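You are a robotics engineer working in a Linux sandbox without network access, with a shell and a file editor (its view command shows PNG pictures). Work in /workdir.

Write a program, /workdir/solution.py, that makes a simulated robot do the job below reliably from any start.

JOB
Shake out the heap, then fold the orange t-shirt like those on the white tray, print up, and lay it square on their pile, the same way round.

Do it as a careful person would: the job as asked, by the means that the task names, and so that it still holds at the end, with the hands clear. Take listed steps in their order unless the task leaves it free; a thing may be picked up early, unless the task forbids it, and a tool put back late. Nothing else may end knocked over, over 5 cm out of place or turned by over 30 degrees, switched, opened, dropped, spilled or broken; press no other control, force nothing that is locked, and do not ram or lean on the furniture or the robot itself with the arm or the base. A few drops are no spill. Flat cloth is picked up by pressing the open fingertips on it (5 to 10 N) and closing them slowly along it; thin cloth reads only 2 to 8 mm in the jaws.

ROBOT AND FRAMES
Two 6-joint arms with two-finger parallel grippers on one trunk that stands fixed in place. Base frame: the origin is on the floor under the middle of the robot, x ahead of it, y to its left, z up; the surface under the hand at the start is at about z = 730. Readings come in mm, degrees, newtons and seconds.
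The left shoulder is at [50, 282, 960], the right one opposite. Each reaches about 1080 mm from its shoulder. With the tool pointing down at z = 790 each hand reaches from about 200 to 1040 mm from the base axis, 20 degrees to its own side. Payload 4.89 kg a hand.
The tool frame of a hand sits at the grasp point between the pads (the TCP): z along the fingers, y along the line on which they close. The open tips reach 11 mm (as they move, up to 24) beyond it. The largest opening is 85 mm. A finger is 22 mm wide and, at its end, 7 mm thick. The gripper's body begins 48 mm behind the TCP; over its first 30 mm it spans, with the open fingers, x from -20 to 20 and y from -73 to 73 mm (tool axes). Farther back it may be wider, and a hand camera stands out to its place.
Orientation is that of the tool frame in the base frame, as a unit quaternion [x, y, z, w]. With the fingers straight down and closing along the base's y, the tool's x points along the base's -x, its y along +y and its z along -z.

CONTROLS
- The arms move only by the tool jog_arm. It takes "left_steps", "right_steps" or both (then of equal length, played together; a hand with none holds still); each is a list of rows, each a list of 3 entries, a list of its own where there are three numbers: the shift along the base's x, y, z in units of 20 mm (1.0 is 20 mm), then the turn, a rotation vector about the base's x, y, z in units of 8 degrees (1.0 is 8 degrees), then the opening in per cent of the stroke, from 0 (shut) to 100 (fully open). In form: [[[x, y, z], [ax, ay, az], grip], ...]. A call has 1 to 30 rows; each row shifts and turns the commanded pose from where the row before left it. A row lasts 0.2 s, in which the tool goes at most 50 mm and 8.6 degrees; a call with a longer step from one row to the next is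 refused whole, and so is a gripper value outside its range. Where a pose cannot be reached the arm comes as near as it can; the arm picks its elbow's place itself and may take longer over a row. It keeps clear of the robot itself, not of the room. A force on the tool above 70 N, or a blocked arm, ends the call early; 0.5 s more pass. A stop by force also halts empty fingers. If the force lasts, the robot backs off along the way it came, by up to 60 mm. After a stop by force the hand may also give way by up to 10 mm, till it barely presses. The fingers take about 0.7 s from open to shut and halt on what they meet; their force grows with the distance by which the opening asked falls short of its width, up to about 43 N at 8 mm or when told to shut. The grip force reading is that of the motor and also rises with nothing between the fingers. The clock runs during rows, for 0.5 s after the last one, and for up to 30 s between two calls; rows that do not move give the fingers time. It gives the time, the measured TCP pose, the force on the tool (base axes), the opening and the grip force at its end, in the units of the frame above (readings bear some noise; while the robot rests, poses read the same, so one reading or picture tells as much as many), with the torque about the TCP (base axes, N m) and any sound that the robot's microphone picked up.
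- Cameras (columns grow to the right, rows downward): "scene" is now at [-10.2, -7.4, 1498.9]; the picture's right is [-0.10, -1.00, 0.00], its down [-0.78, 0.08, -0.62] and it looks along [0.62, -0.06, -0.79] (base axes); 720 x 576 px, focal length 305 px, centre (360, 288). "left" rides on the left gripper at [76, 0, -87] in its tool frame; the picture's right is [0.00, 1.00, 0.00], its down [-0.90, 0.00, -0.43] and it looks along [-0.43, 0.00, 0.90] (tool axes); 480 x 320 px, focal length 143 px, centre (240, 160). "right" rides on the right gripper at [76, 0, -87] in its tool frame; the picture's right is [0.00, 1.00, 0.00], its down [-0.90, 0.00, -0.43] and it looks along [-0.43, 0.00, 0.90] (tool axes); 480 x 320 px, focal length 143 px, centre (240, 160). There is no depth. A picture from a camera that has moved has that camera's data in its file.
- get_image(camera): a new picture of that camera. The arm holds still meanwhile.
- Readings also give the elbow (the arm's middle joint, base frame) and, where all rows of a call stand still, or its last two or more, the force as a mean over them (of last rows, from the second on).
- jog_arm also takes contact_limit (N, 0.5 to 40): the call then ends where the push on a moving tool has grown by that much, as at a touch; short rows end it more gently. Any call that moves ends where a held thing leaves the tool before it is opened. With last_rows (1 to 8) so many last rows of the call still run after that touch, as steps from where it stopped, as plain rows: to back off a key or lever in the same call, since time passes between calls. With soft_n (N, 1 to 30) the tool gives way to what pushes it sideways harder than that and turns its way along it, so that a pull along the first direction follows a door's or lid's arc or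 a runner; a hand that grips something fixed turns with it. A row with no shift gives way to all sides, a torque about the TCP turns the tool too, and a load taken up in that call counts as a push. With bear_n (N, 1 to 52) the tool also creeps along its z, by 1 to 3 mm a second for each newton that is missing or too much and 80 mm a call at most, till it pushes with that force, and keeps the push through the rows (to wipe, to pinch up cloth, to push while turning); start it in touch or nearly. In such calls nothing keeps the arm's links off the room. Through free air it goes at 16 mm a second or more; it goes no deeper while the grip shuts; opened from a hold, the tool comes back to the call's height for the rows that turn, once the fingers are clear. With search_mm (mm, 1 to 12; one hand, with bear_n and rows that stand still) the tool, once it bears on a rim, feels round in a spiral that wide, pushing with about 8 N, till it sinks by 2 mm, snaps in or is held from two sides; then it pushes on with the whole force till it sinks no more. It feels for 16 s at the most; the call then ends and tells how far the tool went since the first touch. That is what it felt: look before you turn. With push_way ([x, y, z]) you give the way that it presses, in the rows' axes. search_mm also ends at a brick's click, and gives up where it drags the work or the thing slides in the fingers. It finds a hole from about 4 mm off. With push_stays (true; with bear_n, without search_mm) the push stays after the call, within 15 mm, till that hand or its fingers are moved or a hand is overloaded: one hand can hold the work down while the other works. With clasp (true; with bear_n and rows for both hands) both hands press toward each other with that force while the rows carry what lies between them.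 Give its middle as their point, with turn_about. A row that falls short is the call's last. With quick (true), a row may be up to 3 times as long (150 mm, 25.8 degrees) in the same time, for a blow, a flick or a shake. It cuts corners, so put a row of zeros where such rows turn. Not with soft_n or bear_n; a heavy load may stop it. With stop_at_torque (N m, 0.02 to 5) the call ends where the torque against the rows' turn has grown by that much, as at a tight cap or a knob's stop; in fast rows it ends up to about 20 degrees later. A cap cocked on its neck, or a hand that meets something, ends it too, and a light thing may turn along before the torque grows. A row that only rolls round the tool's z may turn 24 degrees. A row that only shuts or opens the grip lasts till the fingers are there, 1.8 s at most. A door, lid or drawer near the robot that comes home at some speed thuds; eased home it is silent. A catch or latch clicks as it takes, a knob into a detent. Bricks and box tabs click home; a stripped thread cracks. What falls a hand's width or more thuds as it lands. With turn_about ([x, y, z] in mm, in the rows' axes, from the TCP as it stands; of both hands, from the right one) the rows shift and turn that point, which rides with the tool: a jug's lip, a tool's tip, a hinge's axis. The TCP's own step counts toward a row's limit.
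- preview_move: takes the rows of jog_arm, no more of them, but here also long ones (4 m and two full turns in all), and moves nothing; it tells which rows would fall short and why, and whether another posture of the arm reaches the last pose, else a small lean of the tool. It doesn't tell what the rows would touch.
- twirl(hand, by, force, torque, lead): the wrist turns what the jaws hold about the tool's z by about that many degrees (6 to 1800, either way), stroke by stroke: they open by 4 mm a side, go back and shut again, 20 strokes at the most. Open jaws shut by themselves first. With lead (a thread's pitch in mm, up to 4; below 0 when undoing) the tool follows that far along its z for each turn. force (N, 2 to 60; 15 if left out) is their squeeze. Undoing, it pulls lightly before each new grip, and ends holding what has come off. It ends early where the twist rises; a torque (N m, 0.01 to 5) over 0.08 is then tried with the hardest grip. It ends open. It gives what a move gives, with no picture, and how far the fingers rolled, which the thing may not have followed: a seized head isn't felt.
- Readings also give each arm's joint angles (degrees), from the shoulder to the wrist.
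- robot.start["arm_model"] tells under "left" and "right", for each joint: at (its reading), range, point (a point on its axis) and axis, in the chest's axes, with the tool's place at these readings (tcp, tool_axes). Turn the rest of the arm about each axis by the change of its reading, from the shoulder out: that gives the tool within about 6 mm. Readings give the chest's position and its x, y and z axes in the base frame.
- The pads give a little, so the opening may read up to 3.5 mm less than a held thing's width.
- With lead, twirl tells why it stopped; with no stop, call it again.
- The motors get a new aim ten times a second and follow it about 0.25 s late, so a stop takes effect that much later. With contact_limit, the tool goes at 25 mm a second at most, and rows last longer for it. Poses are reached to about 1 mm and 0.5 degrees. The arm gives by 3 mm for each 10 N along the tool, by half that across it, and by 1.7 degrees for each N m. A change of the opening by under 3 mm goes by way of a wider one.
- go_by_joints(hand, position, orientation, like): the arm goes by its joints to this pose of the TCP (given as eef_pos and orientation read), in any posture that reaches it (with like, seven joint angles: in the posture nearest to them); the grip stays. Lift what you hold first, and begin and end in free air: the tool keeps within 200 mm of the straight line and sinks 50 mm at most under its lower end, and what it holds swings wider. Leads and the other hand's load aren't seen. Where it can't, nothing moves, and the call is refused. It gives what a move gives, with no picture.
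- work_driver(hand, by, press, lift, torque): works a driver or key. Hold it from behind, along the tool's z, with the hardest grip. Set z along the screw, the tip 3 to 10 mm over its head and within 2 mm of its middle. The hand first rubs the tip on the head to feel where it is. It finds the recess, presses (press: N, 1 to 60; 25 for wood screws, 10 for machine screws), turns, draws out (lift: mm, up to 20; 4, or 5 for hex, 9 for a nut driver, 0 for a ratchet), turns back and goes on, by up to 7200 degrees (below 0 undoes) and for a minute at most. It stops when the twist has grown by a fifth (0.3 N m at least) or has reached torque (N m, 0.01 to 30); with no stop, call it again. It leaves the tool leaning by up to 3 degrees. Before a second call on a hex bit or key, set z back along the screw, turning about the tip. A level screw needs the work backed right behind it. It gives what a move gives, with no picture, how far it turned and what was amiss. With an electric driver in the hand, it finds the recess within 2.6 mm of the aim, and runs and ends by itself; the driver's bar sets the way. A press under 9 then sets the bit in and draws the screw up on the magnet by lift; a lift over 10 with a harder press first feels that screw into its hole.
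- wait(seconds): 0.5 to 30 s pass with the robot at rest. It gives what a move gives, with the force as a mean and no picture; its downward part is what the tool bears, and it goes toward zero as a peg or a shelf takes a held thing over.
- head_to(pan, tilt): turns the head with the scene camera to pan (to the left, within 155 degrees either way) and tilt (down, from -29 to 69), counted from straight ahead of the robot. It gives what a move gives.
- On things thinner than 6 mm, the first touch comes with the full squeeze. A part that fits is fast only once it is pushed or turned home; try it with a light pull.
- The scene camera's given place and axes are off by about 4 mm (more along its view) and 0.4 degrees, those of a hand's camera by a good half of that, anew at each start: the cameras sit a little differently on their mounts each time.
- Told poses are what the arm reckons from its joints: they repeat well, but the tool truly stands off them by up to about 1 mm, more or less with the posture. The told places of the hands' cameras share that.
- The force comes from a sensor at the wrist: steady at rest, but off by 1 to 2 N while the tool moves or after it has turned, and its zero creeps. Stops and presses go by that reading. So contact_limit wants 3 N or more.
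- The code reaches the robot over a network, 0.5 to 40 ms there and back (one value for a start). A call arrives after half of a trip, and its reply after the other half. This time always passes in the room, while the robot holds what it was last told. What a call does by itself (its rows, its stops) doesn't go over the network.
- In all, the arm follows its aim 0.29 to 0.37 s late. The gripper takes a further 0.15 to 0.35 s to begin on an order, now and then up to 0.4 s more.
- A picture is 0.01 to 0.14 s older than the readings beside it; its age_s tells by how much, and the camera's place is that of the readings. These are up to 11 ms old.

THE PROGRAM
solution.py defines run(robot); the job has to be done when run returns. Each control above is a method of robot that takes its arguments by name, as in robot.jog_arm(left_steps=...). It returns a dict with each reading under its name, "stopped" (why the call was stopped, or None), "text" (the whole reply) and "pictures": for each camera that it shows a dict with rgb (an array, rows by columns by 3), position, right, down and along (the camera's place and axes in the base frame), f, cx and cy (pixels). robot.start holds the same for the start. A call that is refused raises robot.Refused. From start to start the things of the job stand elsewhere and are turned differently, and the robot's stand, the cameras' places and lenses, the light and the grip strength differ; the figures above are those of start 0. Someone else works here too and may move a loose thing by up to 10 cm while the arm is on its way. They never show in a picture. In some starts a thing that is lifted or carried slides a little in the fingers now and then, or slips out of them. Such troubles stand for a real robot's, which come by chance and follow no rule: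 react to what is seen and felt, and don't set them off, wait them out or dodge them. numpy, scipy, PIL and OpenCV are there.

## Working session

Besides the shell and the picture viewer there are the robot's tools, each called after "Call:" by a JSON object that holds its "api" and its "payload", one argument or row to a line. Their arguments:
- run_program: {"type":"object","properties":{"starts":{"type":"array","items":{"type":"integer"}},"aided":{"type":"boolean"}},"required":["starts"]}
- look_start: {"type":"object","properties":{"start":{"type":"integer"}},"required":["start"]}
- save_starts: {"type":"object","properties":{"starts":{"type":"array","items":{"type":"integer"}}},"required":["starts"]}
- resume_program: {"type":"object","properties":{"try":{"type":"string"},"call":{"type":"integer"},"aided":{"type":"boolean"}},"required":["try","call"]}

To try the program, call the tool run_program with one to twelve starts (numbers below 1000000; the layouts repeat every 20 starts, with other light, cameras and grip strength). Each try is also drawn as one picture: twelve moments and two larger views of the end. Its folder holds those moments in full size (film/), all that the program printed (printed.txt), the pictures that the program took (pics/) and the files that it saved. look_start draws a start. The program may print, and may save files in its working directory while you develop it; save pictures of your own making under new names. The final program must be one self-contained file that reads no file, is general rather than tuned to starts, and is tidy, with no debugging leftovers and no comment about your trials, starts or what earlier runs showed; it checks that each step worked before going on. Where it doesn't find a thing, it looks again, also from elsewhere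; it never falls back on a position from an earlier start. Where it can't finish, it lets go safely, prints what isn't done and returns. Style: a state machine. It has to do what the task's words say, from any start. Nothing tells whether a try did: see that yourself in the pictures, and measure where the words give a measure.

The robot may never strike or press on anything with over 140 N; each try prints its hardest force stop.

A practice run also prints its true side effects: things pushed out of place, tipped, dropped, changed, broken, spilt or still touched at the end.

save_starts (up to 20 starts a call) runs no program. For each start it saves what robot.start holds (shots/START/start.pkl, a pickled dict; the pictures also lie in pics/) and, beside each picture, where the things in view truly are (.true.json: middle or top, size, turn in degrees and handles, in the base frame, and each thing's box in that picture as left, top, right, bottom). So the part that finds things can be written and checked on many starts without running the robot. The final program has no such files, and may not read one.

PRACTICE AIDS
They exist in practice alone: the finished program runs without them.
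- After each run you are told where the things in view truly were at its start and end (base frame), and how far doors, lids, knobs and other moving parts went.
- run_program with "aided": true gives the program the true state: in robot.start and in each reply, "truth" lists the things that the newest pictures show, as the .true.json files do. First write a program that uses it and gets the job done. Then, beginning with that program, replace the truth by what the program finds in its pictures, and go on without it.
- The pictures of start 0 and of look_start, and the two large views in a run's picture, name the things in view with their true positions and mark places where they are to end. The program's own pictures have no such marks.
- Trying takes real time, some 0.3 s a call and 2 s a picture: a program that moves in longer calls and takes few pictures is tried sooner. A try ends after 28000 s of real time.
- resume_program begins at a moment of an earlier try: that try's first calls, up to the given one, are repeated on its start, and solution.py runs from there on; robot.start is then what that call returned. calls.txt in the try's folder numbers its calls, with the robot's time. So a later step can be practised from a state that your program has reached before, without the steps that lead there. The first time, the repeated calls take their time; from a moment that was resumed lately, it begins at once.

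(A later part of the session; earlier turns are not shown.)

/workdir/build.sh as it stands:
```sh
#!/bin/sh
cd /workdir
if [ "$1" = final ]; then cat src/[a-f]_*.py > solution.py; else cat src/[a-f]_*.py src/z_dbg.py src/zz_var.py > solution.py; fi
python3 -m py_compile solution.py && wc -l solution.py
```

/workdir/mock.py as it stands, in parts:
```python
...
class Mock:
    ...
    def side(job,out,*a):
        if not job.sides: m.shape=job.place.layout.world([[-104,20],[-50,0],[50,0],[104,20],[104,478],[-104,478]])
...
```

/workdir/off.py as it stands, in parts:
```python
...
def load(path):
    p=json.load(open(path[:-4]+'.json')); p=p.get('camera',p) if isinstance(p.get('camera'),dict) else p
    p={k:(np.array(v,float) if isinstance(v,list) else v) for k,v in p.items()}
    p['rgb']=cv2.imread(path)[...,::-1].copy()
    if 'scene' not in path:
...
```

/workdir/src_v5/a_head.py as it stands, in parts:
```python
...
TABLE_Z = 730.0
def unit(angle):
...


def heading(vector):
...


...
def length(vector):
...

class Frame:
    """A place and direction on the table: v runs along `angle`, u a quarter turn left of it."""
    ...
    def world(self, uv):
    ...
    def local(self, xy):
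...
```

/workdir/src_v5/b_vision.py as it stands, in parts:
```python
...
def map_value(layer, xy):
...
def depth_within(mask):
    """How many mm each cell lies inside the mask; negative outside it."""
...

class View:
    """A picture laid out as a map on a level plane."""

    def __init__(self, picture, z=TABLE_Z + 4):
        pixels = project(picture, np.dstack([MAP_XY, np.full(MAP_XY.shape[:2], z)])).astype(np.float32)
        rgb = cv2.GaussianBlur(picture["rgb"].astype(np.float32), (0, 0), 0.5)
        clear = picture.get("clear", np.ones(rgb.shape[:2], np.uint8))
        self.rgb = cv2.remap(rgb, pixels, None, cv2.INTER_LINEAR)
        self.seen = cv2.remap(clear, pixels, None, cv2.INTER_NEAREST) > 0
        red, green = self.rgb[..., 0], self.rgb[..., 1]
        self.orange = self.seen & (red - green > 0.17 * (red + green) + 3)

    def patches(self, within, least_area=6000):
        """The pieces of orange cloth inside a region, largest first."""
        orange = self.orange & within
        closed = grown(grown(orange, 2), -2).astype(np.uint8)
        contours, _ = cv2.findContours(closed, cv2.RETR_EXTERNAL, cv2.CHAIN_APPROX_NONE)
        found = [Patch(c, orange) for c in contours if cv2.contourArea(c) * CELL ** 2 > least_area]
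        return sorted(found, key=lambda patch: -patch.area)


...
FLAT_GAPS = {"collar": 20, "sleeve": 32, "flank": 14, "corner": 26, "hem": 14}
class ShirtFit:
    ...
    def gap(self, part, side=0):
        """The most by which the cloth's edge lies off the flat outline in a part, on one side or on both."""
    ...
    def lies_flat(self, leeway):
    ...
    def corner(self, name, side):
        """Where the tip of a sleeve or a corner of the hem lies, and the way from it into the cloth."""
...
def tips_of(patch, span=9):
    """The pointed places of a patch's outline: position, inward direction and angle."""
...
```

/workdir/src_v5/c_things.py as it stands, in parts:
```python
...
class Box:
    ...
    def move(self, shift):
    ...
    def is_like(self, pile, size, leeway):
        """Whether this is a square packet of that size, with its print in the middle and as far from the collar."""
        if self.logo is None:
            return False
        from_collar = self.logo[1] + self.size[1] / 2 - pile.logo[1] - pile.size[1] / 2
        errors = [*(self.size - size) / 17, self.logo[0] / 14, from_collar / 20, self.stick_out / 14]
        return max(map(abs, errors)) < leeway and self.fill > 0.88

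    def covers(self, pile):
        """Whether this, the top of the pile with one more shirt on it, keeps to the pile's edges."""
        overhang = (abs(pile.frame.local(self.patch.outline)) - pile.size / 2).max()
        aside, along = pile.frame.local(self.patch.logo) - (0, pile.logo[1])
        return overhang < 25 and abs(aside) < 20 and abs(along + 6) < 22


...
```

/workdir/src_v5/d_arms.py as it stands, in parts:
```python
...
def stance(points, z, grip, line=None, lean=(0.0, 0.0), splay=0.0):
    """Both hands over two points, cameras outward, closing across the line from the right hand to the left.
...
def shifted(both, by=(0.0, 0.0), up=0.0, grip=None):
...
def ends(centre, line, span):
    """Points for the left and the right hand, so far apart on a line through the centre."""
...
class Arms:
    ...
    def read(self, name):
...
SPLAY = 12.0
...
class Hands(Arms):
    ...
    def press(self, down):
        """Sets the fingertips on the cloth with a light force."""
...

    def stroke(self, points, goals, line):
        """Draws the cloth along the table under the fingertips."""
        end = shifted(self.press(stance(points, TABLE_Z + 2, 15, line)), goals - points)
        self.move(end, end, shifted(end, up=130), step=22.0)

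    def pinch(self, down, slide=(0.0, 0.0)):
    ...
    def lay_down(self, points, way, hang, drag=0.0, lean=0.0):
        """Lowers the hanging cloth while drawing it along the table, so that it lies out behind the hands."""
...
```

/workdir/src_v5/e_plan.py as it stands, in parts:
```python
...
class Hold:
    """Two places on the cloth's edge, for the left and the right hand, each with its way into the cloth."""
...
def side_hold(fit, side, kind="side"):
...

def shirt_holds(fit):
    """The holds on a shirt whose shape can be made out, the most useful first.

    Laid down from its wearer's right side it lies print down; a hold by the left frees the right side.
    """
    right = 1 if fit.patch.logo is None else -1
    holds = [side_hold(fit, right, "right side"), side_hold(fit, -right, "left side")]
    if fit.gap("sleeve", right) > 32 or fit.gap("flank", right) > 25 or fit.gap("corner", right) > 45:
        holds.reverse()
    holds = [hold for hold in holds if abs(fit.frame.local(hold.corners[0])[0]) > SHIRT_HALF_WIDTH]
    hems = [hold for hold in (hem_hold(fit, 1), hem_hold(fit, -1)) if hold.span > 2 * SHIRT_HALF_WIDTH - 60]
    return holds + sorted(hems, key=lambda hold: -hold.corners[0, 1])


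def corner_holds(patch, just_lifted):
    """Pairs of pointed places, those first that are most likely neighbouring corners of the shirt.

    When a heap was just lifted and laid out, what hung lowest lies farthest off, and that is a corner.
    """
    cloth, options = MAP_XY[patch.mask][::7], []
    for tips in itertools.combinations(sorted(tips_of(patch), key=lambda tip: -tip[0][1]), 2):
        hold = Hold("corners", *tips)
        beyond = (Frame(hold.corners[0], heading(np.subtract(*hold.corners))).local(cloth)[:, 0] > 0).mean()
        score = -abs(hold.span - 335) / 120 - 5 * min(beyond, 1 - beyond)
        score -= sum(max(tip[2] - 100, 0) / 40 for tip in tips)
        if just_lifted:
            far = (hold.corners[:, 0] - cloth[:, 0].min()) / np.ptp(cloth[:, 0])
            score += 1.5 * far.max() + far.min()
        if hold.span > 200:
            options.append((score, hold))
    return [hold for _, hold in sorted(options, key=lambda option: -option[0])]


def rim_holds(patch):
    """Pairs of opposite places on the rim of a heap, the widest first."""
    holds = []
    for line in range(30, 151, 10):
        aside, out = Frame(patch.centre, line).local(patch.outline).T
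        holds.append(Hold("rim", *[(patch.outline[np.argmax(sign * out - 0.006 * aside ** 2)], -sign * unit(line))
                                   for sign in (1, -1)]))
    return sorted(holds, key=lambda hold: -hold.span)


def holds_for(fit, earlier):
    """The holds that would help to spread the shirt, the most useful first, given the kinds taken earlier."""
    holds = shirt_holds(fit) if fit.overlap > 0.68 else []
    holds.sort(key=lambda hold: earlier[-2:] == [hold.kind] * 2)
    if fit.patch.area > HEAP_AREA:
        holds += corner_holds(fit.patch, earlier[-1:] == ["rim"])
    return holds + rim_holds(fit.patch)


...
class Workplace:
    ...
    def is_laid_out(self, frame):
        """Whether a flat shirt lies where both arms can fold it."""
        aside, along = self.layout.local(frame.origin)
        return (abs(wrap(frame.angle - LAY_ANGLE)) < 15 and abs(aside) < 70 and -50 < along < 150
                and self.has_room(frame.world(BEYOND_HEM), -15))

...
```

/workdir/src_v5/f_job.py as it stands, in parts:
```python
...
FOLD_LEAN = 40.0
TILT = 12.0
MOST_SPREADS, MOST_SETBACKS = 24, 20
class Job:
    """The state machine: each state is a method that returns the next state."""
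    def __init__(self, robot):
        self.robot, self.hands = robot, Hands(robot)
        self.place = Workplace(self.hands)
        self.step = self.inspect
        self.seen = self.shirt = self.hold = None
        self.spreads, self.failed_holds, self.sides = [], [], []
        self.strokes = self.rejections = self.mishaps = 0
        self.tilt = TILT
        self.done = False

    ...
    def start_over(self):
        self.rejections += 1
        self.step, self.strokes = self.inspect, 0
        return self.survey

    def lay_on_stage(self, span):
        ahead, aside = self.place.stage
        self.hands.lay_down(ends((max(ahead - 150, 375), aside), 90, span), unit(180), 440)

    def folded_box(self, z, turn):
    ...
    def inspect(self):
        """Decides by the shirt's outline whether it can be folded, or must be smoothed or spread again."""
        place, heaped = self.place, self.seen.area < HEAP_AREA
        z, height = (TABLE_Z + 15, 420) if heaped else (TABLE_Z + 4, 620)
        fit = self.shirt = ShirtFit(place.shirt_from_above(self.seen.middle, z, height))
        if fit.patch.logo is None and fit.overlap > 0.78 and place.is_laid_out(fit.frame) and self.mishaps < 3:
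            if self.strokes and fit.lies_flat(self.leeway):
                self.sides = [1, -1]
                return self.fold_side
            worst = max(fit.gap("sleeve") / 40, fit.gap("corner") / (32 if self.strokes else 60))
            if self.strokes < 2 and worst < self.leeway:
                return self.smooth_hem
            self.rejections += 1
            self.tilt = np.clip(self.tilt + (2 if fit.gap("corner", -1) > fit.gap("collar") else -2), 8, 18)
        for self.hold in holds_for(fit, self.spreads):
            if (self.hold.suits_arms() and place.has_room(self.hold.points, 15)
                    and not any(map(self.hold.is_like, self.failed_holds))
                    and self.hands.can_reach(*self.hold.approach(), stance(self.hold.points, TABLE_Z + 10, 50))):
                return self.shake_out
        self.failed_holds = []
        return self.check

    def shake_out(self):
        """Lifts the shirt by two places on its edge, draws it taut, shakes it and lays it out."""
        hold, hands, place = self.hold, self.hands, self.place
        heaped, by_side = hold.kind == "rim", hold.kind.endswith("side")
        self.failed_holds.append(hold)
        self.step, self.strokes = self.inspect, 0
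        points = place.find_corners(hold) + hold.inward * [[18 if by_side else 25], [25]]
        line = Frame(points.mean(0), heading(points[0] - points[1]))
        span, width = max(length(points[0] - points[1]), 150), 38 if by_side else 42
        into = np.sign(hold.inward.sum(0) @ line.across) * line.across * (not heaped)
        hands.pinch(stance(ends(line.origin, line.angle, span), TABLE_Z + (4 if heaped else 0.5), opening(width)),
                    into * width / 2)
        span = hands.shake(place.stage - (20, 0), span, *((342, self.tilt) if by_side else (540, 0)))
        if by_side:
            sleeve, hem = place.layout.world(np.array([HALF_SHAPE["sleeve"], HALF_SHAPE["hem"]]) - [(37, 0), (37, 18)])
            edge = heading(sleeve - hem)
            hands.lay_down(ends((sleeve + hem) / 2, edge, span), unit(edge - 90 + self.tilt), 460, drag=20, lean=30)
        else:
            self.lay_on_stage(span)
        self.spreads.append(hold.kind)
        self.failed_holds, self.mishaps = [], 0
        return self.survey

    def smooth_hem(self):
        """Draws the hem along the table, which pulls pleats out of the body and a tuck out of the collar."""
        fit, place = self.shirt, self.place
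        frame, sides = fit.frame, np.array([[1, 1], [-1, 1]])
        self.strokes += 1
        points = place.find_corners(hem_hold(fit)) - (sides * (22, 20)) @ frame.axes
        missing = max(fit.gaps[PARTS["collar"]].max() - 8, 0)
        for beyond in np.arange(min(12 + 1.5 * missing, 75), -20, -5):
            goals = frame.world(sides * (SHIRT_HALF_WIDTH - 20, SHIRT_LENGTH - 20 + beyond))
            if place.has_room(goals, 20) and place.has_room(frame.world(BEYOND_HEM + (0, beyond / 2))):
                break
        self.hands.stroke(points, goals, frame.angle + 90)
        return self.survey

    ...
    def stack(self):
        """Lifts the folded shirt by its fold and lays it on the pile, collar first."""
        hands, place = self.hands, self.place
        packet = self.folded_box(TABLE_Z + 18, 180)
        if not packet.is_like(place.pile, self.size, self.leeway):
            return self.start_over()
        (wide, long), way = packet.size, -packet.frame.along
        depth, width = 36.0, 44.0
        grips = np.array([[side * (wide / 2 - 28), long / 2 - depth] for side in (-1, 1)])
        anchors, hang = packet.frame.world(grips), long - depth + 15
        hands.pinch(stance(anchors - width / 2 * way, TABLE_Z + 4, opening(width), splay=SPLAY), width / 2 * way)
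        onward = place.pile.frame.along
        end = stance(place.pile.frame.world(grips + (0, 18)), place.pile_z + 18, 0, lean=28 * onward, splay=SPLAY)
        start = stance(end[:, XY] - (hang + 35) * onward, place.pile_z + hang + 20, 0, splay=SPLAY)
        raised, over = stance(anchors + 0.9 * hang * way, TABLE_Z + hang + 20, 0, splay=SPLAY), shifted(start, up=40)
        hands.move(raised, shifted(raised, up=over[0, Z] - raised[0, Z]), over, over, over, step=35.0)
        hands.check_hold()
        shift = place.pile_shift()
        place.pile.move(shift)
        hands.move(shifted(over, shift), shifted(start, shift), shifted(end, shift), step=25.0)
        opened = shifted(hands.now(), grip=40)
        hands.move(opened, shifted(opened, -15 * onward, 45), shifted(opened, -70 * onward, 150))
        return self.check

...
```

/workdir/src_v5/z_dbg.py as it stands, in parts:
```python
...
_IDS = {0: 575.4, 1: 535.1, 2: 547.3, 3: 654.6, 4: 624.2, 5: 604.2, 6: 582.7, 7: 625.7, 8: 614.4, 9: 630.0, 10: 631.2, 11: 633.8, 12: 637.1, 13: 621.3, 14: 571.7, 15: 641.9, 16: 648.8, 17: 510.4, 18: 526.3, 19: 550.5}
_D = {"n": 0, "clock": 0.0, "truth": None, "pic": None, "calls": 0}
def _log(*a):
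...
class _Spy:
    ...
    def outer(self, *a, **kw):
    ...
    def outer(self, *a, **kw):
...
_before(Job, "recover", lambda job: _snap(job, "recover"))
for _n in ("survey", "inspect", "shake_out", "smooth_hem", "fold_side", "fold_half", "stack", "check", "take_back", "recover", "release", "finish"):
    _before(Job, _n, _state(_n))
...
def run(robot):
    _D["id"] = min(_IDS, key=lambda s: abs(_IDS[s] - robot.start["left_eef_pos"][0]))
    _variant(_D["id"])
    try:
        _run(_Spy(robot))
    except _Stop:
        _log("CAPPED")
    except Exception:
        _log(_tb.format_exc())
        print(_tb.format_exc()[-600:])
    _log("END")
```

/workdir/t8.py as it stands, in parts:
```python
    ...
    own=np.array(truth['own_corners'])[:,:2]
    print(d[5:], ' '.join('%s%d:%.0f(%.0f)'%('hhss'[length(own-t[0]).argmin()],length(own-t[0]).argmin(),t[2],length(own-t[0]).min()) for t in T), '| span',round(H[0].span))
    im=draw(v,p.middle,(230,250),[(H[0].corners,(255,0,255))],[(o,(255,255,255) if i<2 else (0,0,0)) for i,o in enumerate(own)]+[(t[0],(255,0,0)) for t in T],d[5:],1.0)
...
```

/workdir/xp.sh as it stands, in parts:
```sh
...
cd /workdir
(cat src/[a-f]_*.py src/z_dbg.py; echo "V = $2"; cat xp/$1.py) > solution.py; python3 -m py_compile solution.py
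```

```bash
cd /workdir; python3 - <<'E'
import re
def sub(f,a,b):
    s=open(f).read(); assert s.count(a)==1,(f,a,s.count(a)); open(f,'w').write(s.replace(a,b))
B,C,D,E,F=['src/%s.py'%n for n in('b_vision','c_things','d_arms','e_plan','f_job')]
sub(B,'''class View:
    """A picture laid out as a map on a level plane."""
''','''def balanced(rgb, clear):
    """The colours without the camera's cast, taking the pale surroundings for grey."""
    colours = rgb[clear > 0]
    grey = np.median(colours[colours[:, 2] >= np.percentile(colours[:, 2], 60)], 0) + 1
    return rgb * grey.mean() / grey


class View:
    """A picture laid out as a map on a level plane."""
''')
sub(B,"self.rgb = cv2.remap(rgb, pixels","self.rgb = cv2.remap(balanced(rgb, clear), pixels")
sub(B,"0.17 * (red + green) + 3","0.175 * (red + green) + 3")
sub(C,"self.logo[0] / 14, from_collar / 20,","self.logo[0] / 14, (from_collar + 14) / 22,")
sub(C,"abs(along + 6) < 22","abs(along + 14) < 24")
sub(F,"grips + (0, 18)","grips + (0, 12)")
sub(D,'''        """Draws the cloth along the table under the fingertips."""
        end = shifted(self.press(stance(points, TABLE_Z + 2, 15, line)), goals - points)
        self.move(end, end, shifted(end, up=130), step=22.0)
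''','''        """Draws the cloth along the table under the shut fingertips, and slackens it so that it stays behind."""
        end = shifted(self.press(stance(points, TABLE_Z + 2, 0, line, splay=splay)), goals - points)
        together = np.outer([-1, 1], unit(line))
        self.move(end, end, shifted(end, 6 * together, 6), shifted(end, 30 * together, 130), step=22.0)
''')
sub(D,"def stroke(self, points, goals, line):","def stroke(self, points, goals, line, splay=0.0):")
sub(E,'''def shirt_holds(fit):
    """The holds on a shirt whose shape can be made out, the most useful first.

    Laid down from its wearer's right side it lies print down; a hold by the left frees the right side.
    """
    right = 1 if fit.patch.logo is None else -1
    holds = [side_hold(fit, right, "right side"), side_hold(fit, -right, "left side")]
    if fit.gap("sleeve", right) > 32 or fit.gap("flank", right) > 25 or fit.gap("corner", right) > 45:
        holds.reverse()
''','''def shirt_holds(fit, last):
    """The holds on a shirt whose shape can be made out, the most useful first.

    A hold by its wearer's left side turns it print down and frees the right side; by that it is laid out.
    """
    right = 1 if fit.patch.logo is None else -1
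    holds = [side_hold(fit, right, "right side"), side_hold(fit, -right, "left side")]
    leeway = 1.0 if last == ["right side"] else 1.6
    rough = any(fit.gap(part, right) > leeway * FLAT_GAPS[part] for part in ("sleeve", "flank", "corner"))
    if right < 0 or rough and last != ["left side"]:
        holds.reverse()
''')
sub(E,"holds = shirt_holds(fit) if","holds = shirt_holds(fit, earlier[-1:]) if")
a=open(E).read(); i=a.index('def corner_holds'); j=a.index('def rim_holds')
open(E,'w').write(a[:i]+'''def corner_holds(patch, just_lifted):
    """Pairs of pointed places, those first that are most likely neighbouring corners of the shirt.

    A notch between them is an armpit, and the sleeve, which is nearer to it, goes to the left hand.
    When a heap was just lifted and laid out, what hung lowest lies farthest off, and that is a corner.
    """
    depth, options = depth_within(patch.mask), []
    for tips in itertools.combinations(sorted(tips_of(patch), key=lambda tip: -tip[0][1]), 2):
        hold = Hold("corners", *tips)
        aside = Frame(hold.corners[0], heading(np.subtract(*hold.corners))).local(patch.outline)[:, 0]
        notch = -map_value(depth, np.linspace(*hold.corners, 21))
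        score = np.clip(notch.max() / 6 - 0.5, 0, 2.5) - abs(hold.span - 335) / 120 - min(aside.max(), -aside.min()) / 25
        score -= sum(max(tip[2] - 100, 0) / 40 for tip in tips)
        if just_lifted:
            far = (hold.corners[:, 0] - patch.outline[:, 0].min()) / np.ptp(patch.outline[:, 0])
            score += 3 * far.max() + 0.5 * far.min()
        if hold.span > 180:
            options.append((score, hold))
            if notch.max() > 10 and notch.argmax() > 10:
                options.append((score + 0.1, Hold("corners", *tips[::-1])))
    return [hold for _, hold in sorted(options, key=lambda option: -option[0])]


'''+a[j:])
sub(F,'''    def lay_on_stage(self, span):
        ahead, aside = self.place.stage
        self.hands.lay_down(ends((max(ahead - 150, 375), aside), 90, span), unit(180), 440)
''','''    def lay_on_stage(self, span, askew=0.0):
        ahead, aside = self.place.stage
        centre = max(ahead - 150, 375), aside + 3 * askew
        self.hands.lay_down(ends(centre, 90 - askew, span), unit(180 - askew), 440)
''')
sub(F,'''heaped, by_side = hold.kind == "rim", hold.kind.endswith("side")''','''heaped, last = hold.kind == "rim", hold.kind == "right side"''')
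s=open(F).read().replace("by_side","last"); open(F,'w').write(s)
sub(F,'''            self.lay_on_stage(span)
        self.spreads''','''            self.lay_on_stage(span, 15 * heaped)
        self.spreads''')
sub(F,"TILT = 12.0","TILT = 11.0")
E
python3 t8.py
```

```text
010_start0 s3:105(29) h0:113(32) h1:104(7) s2:99(9) | span 218
010_start1 s3:106(34) h0:74(24) h1:105(13) s2:98(19) s2:139(70) | span 259
010_start10 s3:135(110) s2:107(143) s2:129(60) s2:92(11) h1:97(11) h0:112(21) s3:124(41) | span 239
010_start11 s3:115(25) h0:134(4) h0:139(52) h1:106(11) s2:92(15) s2:114(77) | span 218
010_start2 s3:112(32) h0:140(5) h1:93(10) s2:87(8) s2:116(90) | span 197
010_start3 s3:118(35) h0:116(30) h1:109(8) s2:106(5) s2:143(71) | span 215
010_start4 s3:124(102) s2:113(128) s2:140(89) s2:112(15) h1:102(5) h0:114(15) s3:109(32) | span 234
010_start5 s2:128(58) s2:110(7) h1:91(8) h0:109(31) s3:120(37) s3:119(94) s2:82(139) | span 220
010_start6 s2:135(78) s2:104(22) h1:103(2) h0:136(25) s3:121(50) | span 223
010_start7 s3:132(125) s2:105(136) s2:144(87) s2:132(49) s2:106(11) h1:97(9) h0:108(8) s3:128(47) | span 293
010_start8 s3:105(32) h0:97(18) h1:106(24) s2:98(22) s2:124(59) | span 212
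010_start9 s2:145(73) s2:105(13) h1:108(8) h0:116(58) s3:113(36) | span 228
011_start12 s2:143(79) s2:98(12) h1:107(7) h0:126(39) s3:119(37) | span 237
011_start13 s2:138(70) s2:109(21) h1:112(5) h0:141(38) s3:143(46) | span 237
011_start14 s3:84(55) h0:128(6) h0:130(55) h1:114(4) s2:103(6) s2:125(96) | span 209
011_start15 s2:141(82) s2:107(10) h1:109(0) h0:111(16) s3:133(47) | span 229
011_start16 s2:103(15) h1:104(1) h0:126(21) s3:121(39) s2:127(88) | span 242
011_start17 s3:92(40) h0:89(17) h1:107(5) s2:110(6) s2:134(81) | span 210
011_start18 s3:110(62) h0:145(19) h1:110(6) s2:94(7) s2:123(101) | span 209
011_start20 s3:89(45) h0:131(26) h1:102(6) s2:94(10) s2:131(83) | span 215
011_start21 s3:101(65) h0:123(65) h1:109(10) s2:99(7) s2:116(83) | span 212
011_start22 s3:97(33) h0:112(37) h1:122(16) s2:101(1) s2:130(79) | span 208
011_start27 s2:129(88) s2:105(9) h1:105(6) h0:123(16) s3:133(38) | span 224
```

View /workdir/v/a.png

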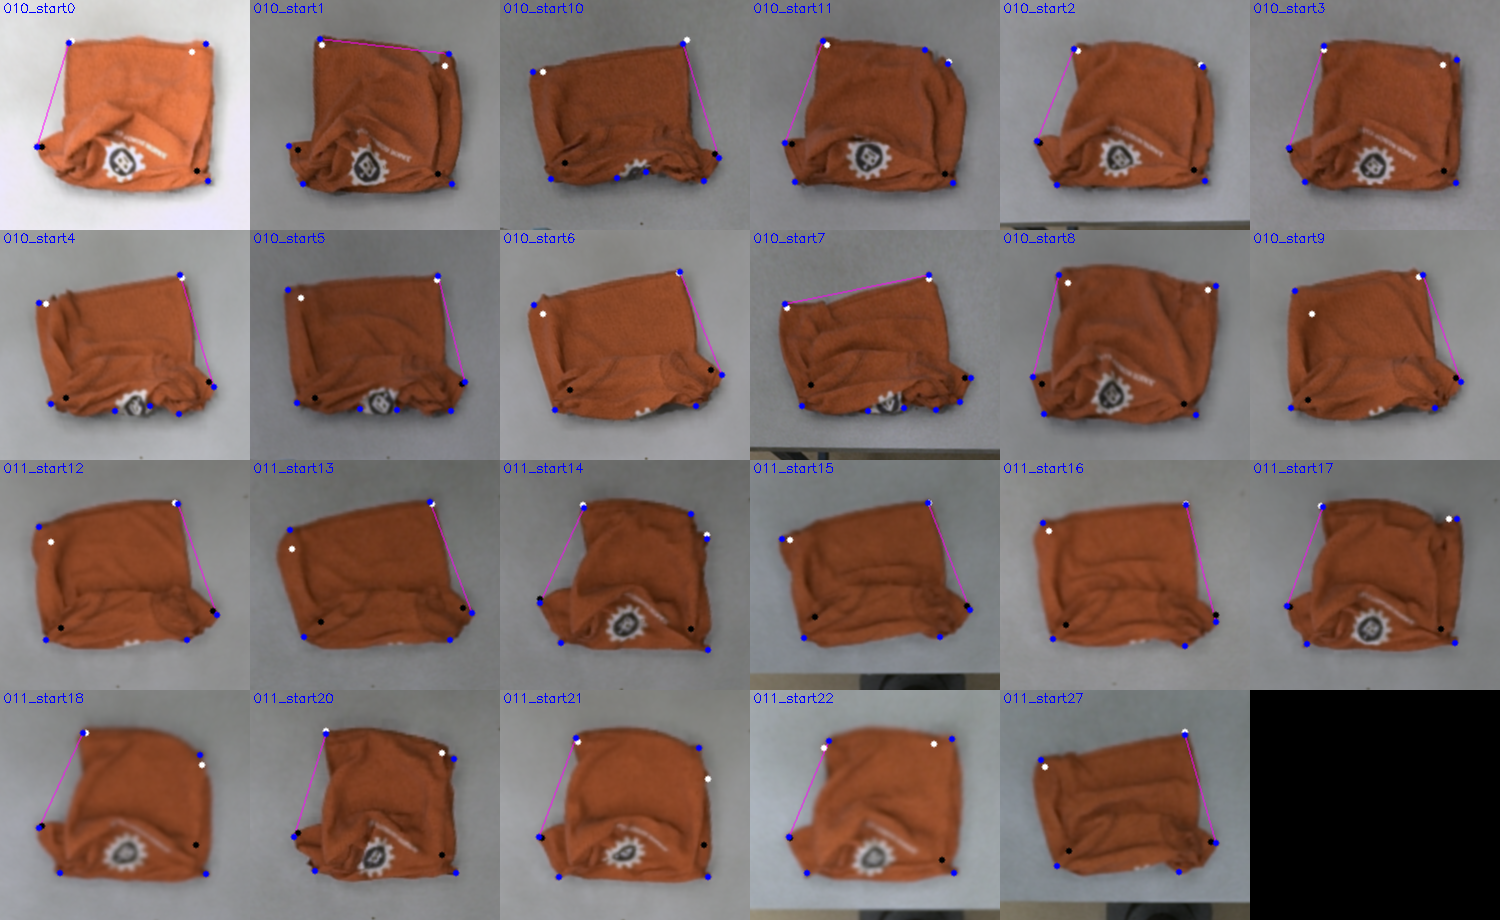

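```bash
cd /workdir; python3 - <<'E'
def sub(f,a,b):
    s=open(f).read(); assert s.count(a)==1,(f,a,s.count(a)); open(f,'w').write(s.replace(a,b))
B,C,D,E,F=['src/%s.py'%n for n in('b_vision','c_things','d_arms','e_plan','f_job')]
sub(E,'''        score = np.clip(notch.max() / 6 - 0.5, 0, 2.5) - abs(hold.span - 335) / 120 - min(aside.max(), -aside.min()) / 25
        score -= sum(max(tip[2] - 100, 0) / 40 for tip in tips)
''','''        score = np.clip(notch.max() / 6 - 1, 0, 3.5) - min(aside.max(), -aside.min()) / 25
        score -= abs(hold.span - 280) / 120 + sum(max(tip[2] - 100, 0) / 40 for tip in tips)
''')
sub(E,"-50 < along < 150","-100 < along < 150")
s=open(F).read()
s=s.replace("self.step, self.strokes = self.inspect, 0","self.step, self.strokes = self.inspect, []")
open(F,'w').write(s)
sub(F,'''        self.spreads, self.failed_holds, self.sides = [], [], []
        self.strokes = self.rejections = self.mishaps = 0
''','''        self.spreads, self.failed_holds, self.strokes, self.sides = [], [], [], []
        self.rejections = self.mishaps = 0
''')
sub(F,'''            if self.strokes and fit.lies_flat(self.leeway):
                self.sides = [1, -1]
                return self.fold_side
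            worst = max(fit.gap("sleeve") / 40, fit.gap("corner") / (32 if self.strokes else 60))
            if self.strokes < 2 and worst < self.leeway:
                return self.smooth_hem
''','''            if self.strokes[-1:] == ["hem"] and fit.lies_flat(self.leeway):
                self.sides = [1, -1]
                return self.fold_side
            if fit.gap("sleeve") < 40 * self.leeway:
                if fit.gap("hem") > HEM_TUCK and "shoulders" not in self.strokes:
                    return self.smooth_shoulders
                if self.strokes.count("hem") < 2 and fit.gap("corner") < (35 if "hem" in self.strokes else 60):
                    return self.smooth_hem
''')
sub(F,'''    def smooth_hem(self):''','''    def smooth_shoulders(self):
        """Draws the shoulders along the table, which pulls a tuck out of the hem."""
        frame, drag = self.shirt.frame, min(2 * self.shirt.gap("hem") + 10, 80)
        self.strokes.append("shoulders")
        points, goals = frame.world([[125, 85], [-125, 85]]), frame.world([[130, 85 - drag], [-130, 85 - drag]])
        self.hands.stroke(points, goals, frame.angle + 90, SPLAY)
        return self.survey

    def smooth_hem(self):''')
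sub(F,"self.strokes += 1",'self.strokes.append("hem")')
sub(F,'''        for beyond in np.arange(min(12 + 1.5 * missing, 75), -20, -5):''','''        wanted = max(12 + 1.5 * missing, -place.layout.local(frame.origin)[1])
        for beyond in np.arange(min(wanted, 85), -20, -5):''')
sub(F,"TILT = 11.0\n","TILT = 11.0\nHEM_TUCK = 18.0\n")
sub('src/z_dbg.py','"smooth_hem", "fold_side"','"smooth_hem", "smooth_shoulders", "fold_side"')
sub('t8.py',"round(H[0].span))","round(H[0].span),'L',length(own-H[0].corners[0]).argmin(),'R',length(own-H[0].corners[1]).argmin(),round(heading(np.subtract(*H[0].corners))))")
E
python3 t8.py | sed 's/ .*|//'; cat mock.py | head -80
```

```text
010_start0 span 218 L 2 R 1 163
010_start1 span 224 L 2 R 1 164
010_start10 span 239 L 2 R 1 -162
010_start11 span 218 L 2 R 1 159
010_start2 span 197 L 2 R 1 158
010_start3 span 215 L 2 R 1 161
010_start4 span 234 L 2 R 1 -163
010_start5 span 220 L 2 R 1 -165
010_start6 span 223 L 2 R 1 -158
010_start7 span 223 L 2 R 1 -158
010_start8 span 212 L 2 R 1 166
010_start9 span 228 L 2 R 1 -160
011_start12 span 237 L 2 R 1 -161
011_start13 span 237 L 2 R 1 -159
011_start14 span 209 L 2 R 1 155
011_start15 span 229 L 2 R 1 -159
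011_start16 span 242 L 2 R 1 -166
011_start17 span 210 L 2 R 1 160
011_start18 span 209 L 2 R 1 155
011_start20 span 215 L 2 R 1 163
011_start21 span 212 L 2 R 1 160
011_start22 span 208 L 2 R 1 157
011_start27 span 224 L 2 R 1 -164
"""Dry run with painted pictures: catches crashes, too long rows and unreachable poses."""
import sys,os,pickle,json,numpy as np,cv2,shutil
from scipy.spatial.transform import Rotation as Rot
sys.path.insert(0,'/workdir')
import kin,coll
class Refused(Exception): pass
G={}
class Mock:
    Refused=Refused
    def __init__(s,start,check=True):
        s.start=pickle.load(open(f'/workdir/shots/{start}/start.pkl','rb'))
        T=json.load(open(f'/workdir/shots/{start}/pics/000_scene.true.json'))['things']
        s.pile=max([t for t in T if t['name'].startswith('folded')],key=lambda t:t['centre'][2])
        s.heap=np.array([t for t in T if 'club' in t['name']][0]['centre'][:2])
        s.st={k:v for k,v in s.start.items() if k not in('pictures','arm_model')}
        s.st['text']=''
        s.q={h:np.array(s.start[h+'_joint angles'])[kin.IDX] for h in('left','right')}
        s.check=check; s.shape=None; s.logo=None; s.job_n=1
        sc={k:(np.array(v) if isinstance(v,list) else v) for k,v in s.start['pictures']['scene'].items()}; s.sc=sc
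        v=G['View'](sc); hp=min(v.patches(G['MAP_XY'][...,0]>0),key=lambda p:np.linalg.norm(p.centre-s.heap))
        s.shape=hp.outline; s.bg=sc['rgb'].copy()
        m=np.zeros(s.bg.shape[:2],np.uint8); cv2.fillPoly(m,[G['project'](sc,np.c_[hp.outline,np.full(len(hp.outline),734)]).astype(np.int32)],1)
        s.bg=cv2.inpaint(s.bg,cv2.dilate(m,np.ones((15,15),np.uint8)),5,cv2.INPAINT_TELEA)
        s.extra=[]
    def jog_arm(s,left_steps=None,right_steps=None,quick=False,contact_limit=None,**kw):
        n=0; Q={}
        if left_steps and right_steps: assert len(left_steps)==len(right_steps)
        s.st['stopped']=None
        if contact_limit: left_steps=left_steps[:1]; right_steps=right_steps[:1]; s.st['stopped']='contact'
        for h,rows in(('left',left_steps),('right',right_steps)):
            if not rows: continue
            json.dumps(rows)
            assert 1<=len(rows)<=30; n=len(rows)
            p=np.array(s.st[h+'_eef_pos']); r=Rot.from_quat(s.st[h+'_orientation'])
            for k,(d,a,g) in enumerate(rows):
                m=3 if quick else 1
                assert np.linalg.norm(d)*20<=50*m+1e-6,('long',d); assert np.linalg.norm(a)*8<=8.6*m+1e-6,('turn',a); assert 0<=g<=100
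                p=p+np.array(d)*20; r=Rot.from_rotvec(np.array(a)*8,degrees=True)*r
                if s.check and (k%3==2 or k==n-1):
                    s.q[h],e=kin.ik(h,p,r,s.q[h])
                    Q.setdefault(k,{})[h]=s.q[h].copy()
                    if e>2: print('   !!! UNREACHABLE call',G['_D']['calls'],h,p.round(0),round(e,1),s.q[h].round(0))
            tip=p[2]+23*r.apply([0,0,1])[2]; s.st[h+'_wrist_force']=[0,0,max(0,((734.5 if np.linalg.norm(p[:2]-s.pile['centre'][:2])>130 else 808)-tip)*2.4)]
            s.st[h+'_eef_pos']=p.round(1).tolist(); s.st[h+'_orientation']=r.as_quat().tolist(); s.st[h+'_opening']=max(3.0,g*0.85)
            s.st[h+'_joint angles']=np.insert(s.q[h],2,0).tolist()
        g=min([coll.gaps(q['left'],q['right'],1)[0] for q in Q.values()],default=(99,))
        if g[0]<45: G['_log']('!!! NEAR',g,s.st['left_eef_pos'],s.st['right_eef_pos'])
        d=np.subtract(s.st['left_eef_pos'],s.st['right_eef_pos']); L=np.linalg.norm(d[:2]); lim=getattr(s,'lim',300 if s.job_n<3 else 370)
        if s.st['left_eef_pos'][2]>1200 and L>lim:
            s.st['left_wrist_force']=(-d/L*(L-lim)*.1).tolist(); s.st['right_wrist_force']=(d/L*(L-lim)*.1).tolist()
        s.st['clock']+=n*0.2+0.7
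        return dict(s.st,pictures={})
    def preview_move(s,**kw): return dict(s.st,text='every row is in reach')
    def wait(s,seconds): s.st['clock']+=seconds; return dict(s.st)
    def head_to(s,pan,tilt): return dict(s.st)
    def paint(s,p,pts,z,col):
        cv2.fillPoly(p['rgb'],[np.round(G['project'](p,np.c_[pts,np.broadcast_to(z,len(pts))])*8).astype(np.int32)],col,shift=3)
    def get_image(s,camera):
        F=G['Frame']; ring=np.array([G['unit'](a) for a in range(0,360,20)])*45
        if camera=='scene': p=dict(s.sc,rgb=s.bg.copy())
        else:
            r=Rot.from_quat(s.st[camera+'_orientation'])
            p=dict(position=np.array(s.st[camera+'_eef_pos'])+r.apply([76,0,-87]),right=r.apply([0,1,0]),down=r.apply([-.903,0,-.43]),along=r.apply([-.43,0,.903]),f=143,cx=240,cy=160,rgb=np.full((320,480,3),170,np.uint8))
            f=F(s.pile['centre'][:2],s.pile['yaw']-90)
            s.paint(p,f.world([[-107,-122],[107,-122],[107,122],[-107,122]]),790,(200,90,30)); s.paint(p,f.world(ring+[0,28]),796,(200,200,200))
        s.paint(p,s.shape,s.z if hasattr(s,'z') else 736,(200,90,30))
        if s.logo is not None: s.paint(p,s.logo+ring,s.z if hasattr(s,'z') else 736,(200,200,200))
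        return {'pictures':{camera:p},'text':'','stopped':None}
if __name__=='__main__':
  for st in sys.argv[1:]:
    shutil.rmtree('/tmp/mock',ignore_errors=True); os.makedirs('/tmp/mock'); os.chdir('/tmp/mock')
    G.clear(); exec(compile(open('/workdir/solution.py').read(),'/workdir/solution.py','exec'),G)
    m=Mock(int(st)); F=G['Frame']; S=G['SHAPE']
    def laid(job,out):
        n=len(job.spreads); m.logo=None; m.job_n=n+1; P=job.place
        if hasattr(m,'z'): del m.z
        if n==1: m.shape=P.stage+np.array([[-140,-200],[-140,200],[110,160],[100,-150]])
        elif n==2:
            f=F(P.stage+(310,0),180); m.shape=f.world(S)
            if int(st)%2: m.logo=f.world((0,150))
```

```bash
cd /workdir; python3 - <<'E'
import pickle,glob,re
ids={}
for d in glob.glob('shots/*'):
    s=pickle.load(open(d+'/start.pkl','rb')); ids[int(d[6:])]=(s['left_eef_pos'][0],s['left_eef_pos'][1],s['right_eef_pos'][0])
t=open('src/z_dbg.py').read()
t=re.sub(r'_IDS = .*','_IDS = '+repr(dict(sorted(ids.items()))),t,1)
t=t.replace('''min(_IDS, key=lambda s: abs(_IDS[s] - robot.start["left_eef_pos"][0]))''','''min(_IDS, key=lambda s: length(np.subtract(_IDS[s], [*robot.start["left_eef_pos"][:2], robot.start["right_eef_pos"][0]])))''')
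open('src/z_dbg.py','w').write(t)
E
cat > src/zz_var.py <<'E'


def _variant(s):
    g = globals()
    _D["cap"] = 260
    if s % 4 == 1:
        g["HEM_TUCK"] = -1

        def smooth_shoulders(self):
            _log("STATE smooth_shoulders")
            frame, drag = self.shirt.frame, 70
            self.strokes.append("shoulders")
            points, goals = frame.world([[125, 85], [-125, 85]]), frame.world([[130, 85 - drag], [-130, 85 - drag]])
            self.hands.stroke(points, goals, frame.angle + 90, SPLAY)
            return self.survey
        Job.smooth_shoulders = smooth_shoulders
    _log("VARIANT", s, "tilt", TILT, HEM_TUCK)
E
./build.sh; sed -n 80,120p mock.py; python3 mock.py 41 44 2>&1 | tail -70
```

```text
1251 solution.py
            if int(st)%2: m.logo=f.world((0,150))
        else:
            m.shape=P.layout.world(S)
            if n==3: m.logo=P.layout.world((0,150))
    def side(job,out,*a):
        if not job.sides: m.shape=job.place.layout.world([[-104,20],[-50,0],[50,0],[104,20],[104,478],[-104,478]])
    def half(job,out):
        L=job.place.layout; m.z=748; m.shape=L.world([[-107,245],[107,245],[107,490],[-107,490]]); m.logo=L.world((0,490-150))
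    def stacked(job,out):
        f=job.place.pile.frame; off=40*(int(st)%4==3 and len(job.spreads)<5); m.shape=f.world([[-107+off,-122],[107+off,-122],[107+off,122],[-107+off,122]]); m.logo=f.world((off,28)); m.z=815
    def back(job,out): laid(job,out)
    G['_after'](G['Job'],'shake_out',laid); G['_after'](G['Job'],'fold_side',side); G['_after'](G['Job'],'fold_half',half); G['_after'](G['Job'],'stack',stacked); G['_after'](G['Job'],'take_back',back)
    G['_variant']=lambda s:None
    G['run'](m); print('END',st,m.st['clock'])
    print(''.join(l[9:] for l in open('log.txt') if '  jog' not in l and '  pic' not in l and 'STATE' not in l and 'preview' not in l and 'CORNERS' not in l))
Done: the shirt is folded and lies square on the pile.
END 41 253.8000000000001
t=7.5 #6 PILE ([360.0, -380.1], np.float64(-179.3), [216.4, 248.8], np.float64(795.7), 'out 1', [0.2, 28.7])
t=10.4 #9 INSPECT 41/0 ov 0.17 A 30 logo 0 t11 co[84,151] sl[8,276] fl[192,304] cr[257,346] h[268,307] shake_out rim [616.8, -178.8] 60.1
t=30.4 #25 STRETCH 316
t=45.1 #33 INSPECT 41/1 ov 0.47 A 89 logo 0 t11 co[230,230] sl[153,146] fl[24,14] cr[29,20] h[2,2] shake_out corners [857.0, 155.8] 179.8
t=62.1 #45 STRETCH 315
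t=76.4 #53 INSPECT 41/2 ov 0.98 A 176 logo 1 t11 co[6,5] sl[4,5] fl[6,5] cr[4,4] h[4,4] shake_out left side [831.6, 150.2] 179.9
t=97.7 #66 STRETCH 387
t=111.8 #74 INSPECT 41/3 ov 0.98 A 176 logo 1 t11 co[4,5] sl[6,5] fl[4,4] cr[4,4] h[5,4] shake_out left side [514.0, 440.4] 290.0
t=129.9 #87 STRETCH 387
t=144.0 #94 INSPECT 41/4 ov 0.98 A 176 logo 0 t11 co[4,5] sl[6,5] fl[4,4] cr[4,4] h[5,4] smooth_hem  [514.0, 440.4] 290.0
t=160.2 #104 INSPECT 41/4 ov 0.98 A 176 logo 0 t11 co[4,5] sl[6,5] fl[4,4] cr[4,4] h[5,4] fold_side  [514.0, 440.4] 290.0
t=193.6 #126 FOLDED 41 size [207.8, 475.3] out 2 fill 0.97 [595.0, 215.5] 290.0 aim [221.4, 259.8] in fit [[-104.8, 1.3], [103.0, 1.3], [103.0, 476.6], [-104.8, 476.6]]
t=217.2 #136 FOLDED 41 size [216.9, 247.7] out 1 fill 0.99 logo [1.0, 28.0] from collar -1 [639.9, 94.9] 470.0 aim [221.4, 259.8] in fit [[108.6, 491.6], [-108.4, 491.6], [-108.4, 243.8], [108.6, 243.8]]
t=233.1 #143 SHIFT [0.0, 0.0]
t=244.5 #149 PILE ([361.7, -379.9], np.float64(-179.3), [221.0, 253.5], np.float64(814.5), 'out 1', [0.1, 29.9])
t=244.5 #149 CHECK 41 finish dz 19 logo [-0.2, -0.5] over [3.2, 4.5] [2.7, 1.7] out 1 TRUE None
t=253.8 #153 PRINT Done: the shirt is folded and lies square on the pile.
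t=253.8 #153 END

Done: the shirt is folded and lies square on the pile.
END 44 249.40000000000003
t=7.5 #6 PILE ([421.7, -309.7], np.float64(-160.9), [217.5, 247.5], np.float64(796.8), 'out 1', [0.3, 28.9])
t=10.4 #9 INSPECT 44/0 ov 0.19 A 34 logo 0 t11 co[12,110] sl[23,268] fl[206,300] cr[263,352] h[269,320] shake_out rim [439.8, 97.0] 288.8
t=29.0 #23 STRETCH 316
t=43.7 #31 INSPECT 44/1 ov 0.47 A 89 logo 0 t11 co[230,230] sl[153,145] fl[25,13] cr[29,18] h[2,2] shake_out corners [857.0, 154.3] 179.7
t=60.7 #43 STRETCH 318
t=75.0 #51 INSPECT 44/2 ov 0.98 A 176 logo 0 t11 co[7,8] sl[4,2] fl[4,4] cr[4,4] h[4,4] shake_out right side [830.4, 150.0] 180.0
t=94.5 #62 STRETCH 342
t=109.0 #70 INSPECT 44/3 ov 0.98 A 176 logo 1 t11 co[4,6] sl[6,4] fl[5,4] cr[4,4] h[4,6] shake_out left side [513.6, 439.9] 290.1
t=127.1 #83 STRETCH 386
t=141.2 #90 INSPECT 44/4 ov 0.98 A 176 logo 0 t11 co[4,4] sl[4,6] fl[4,4] cr[4,6] h[4,6] smooth_hem  [515.7, 441.1] 289.7
t=157.4 #100 INSPECT 44/4 ov 0.98 A 176 logo 0 t11 co[4,4] sl[4,6] fl[4,4] cr[4,6] h[4,6] fold_side  [515.9, 441.2] 289.7
t=190.8 #122 FOLDED 44 size [207.6, 475.8] out 1 fill 0.97 [595.0, 215.8] 289.7 aim [222.5, 258.5] in fit [[-105.1, 1.0], [102.4, 1.0], [102.4, 476.8], [-105.1, 476.8]]
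t=214.2 #132 FOLDED 44 size [216.1, 247.4] out 2 fill 0.98 logo [0.5, 28.0] from collar -1 [639.6, 94.6] 470.2 aim [222.5, 258.5] in fit [[109.0, 490.8], [-107.1, 492.7], [-109.3, 245.3], [106.8, 243.4]]
t=229.7 #139 SHIFT [0.0, 0.0]
t=240.9 #145 PILE ([422.7, -310.0], np.float64(-160.9), [221.5, 252.4], np.float64(814.5), 'out 1', [-0.3, 29.2])
t=240.9 #145 CHECK 44 finish dz 18 logo [0.3, -0.6] over [2.5, 4.0] [3.9, 2.1] out 1 TRUE None
t=249.4 #149 PRINT Done: the shirt is folded and lies square on the pile.
t=249.4 #149 END
<stdin>:6: DeprecationWarning: 'count' is passed as positional argument
```

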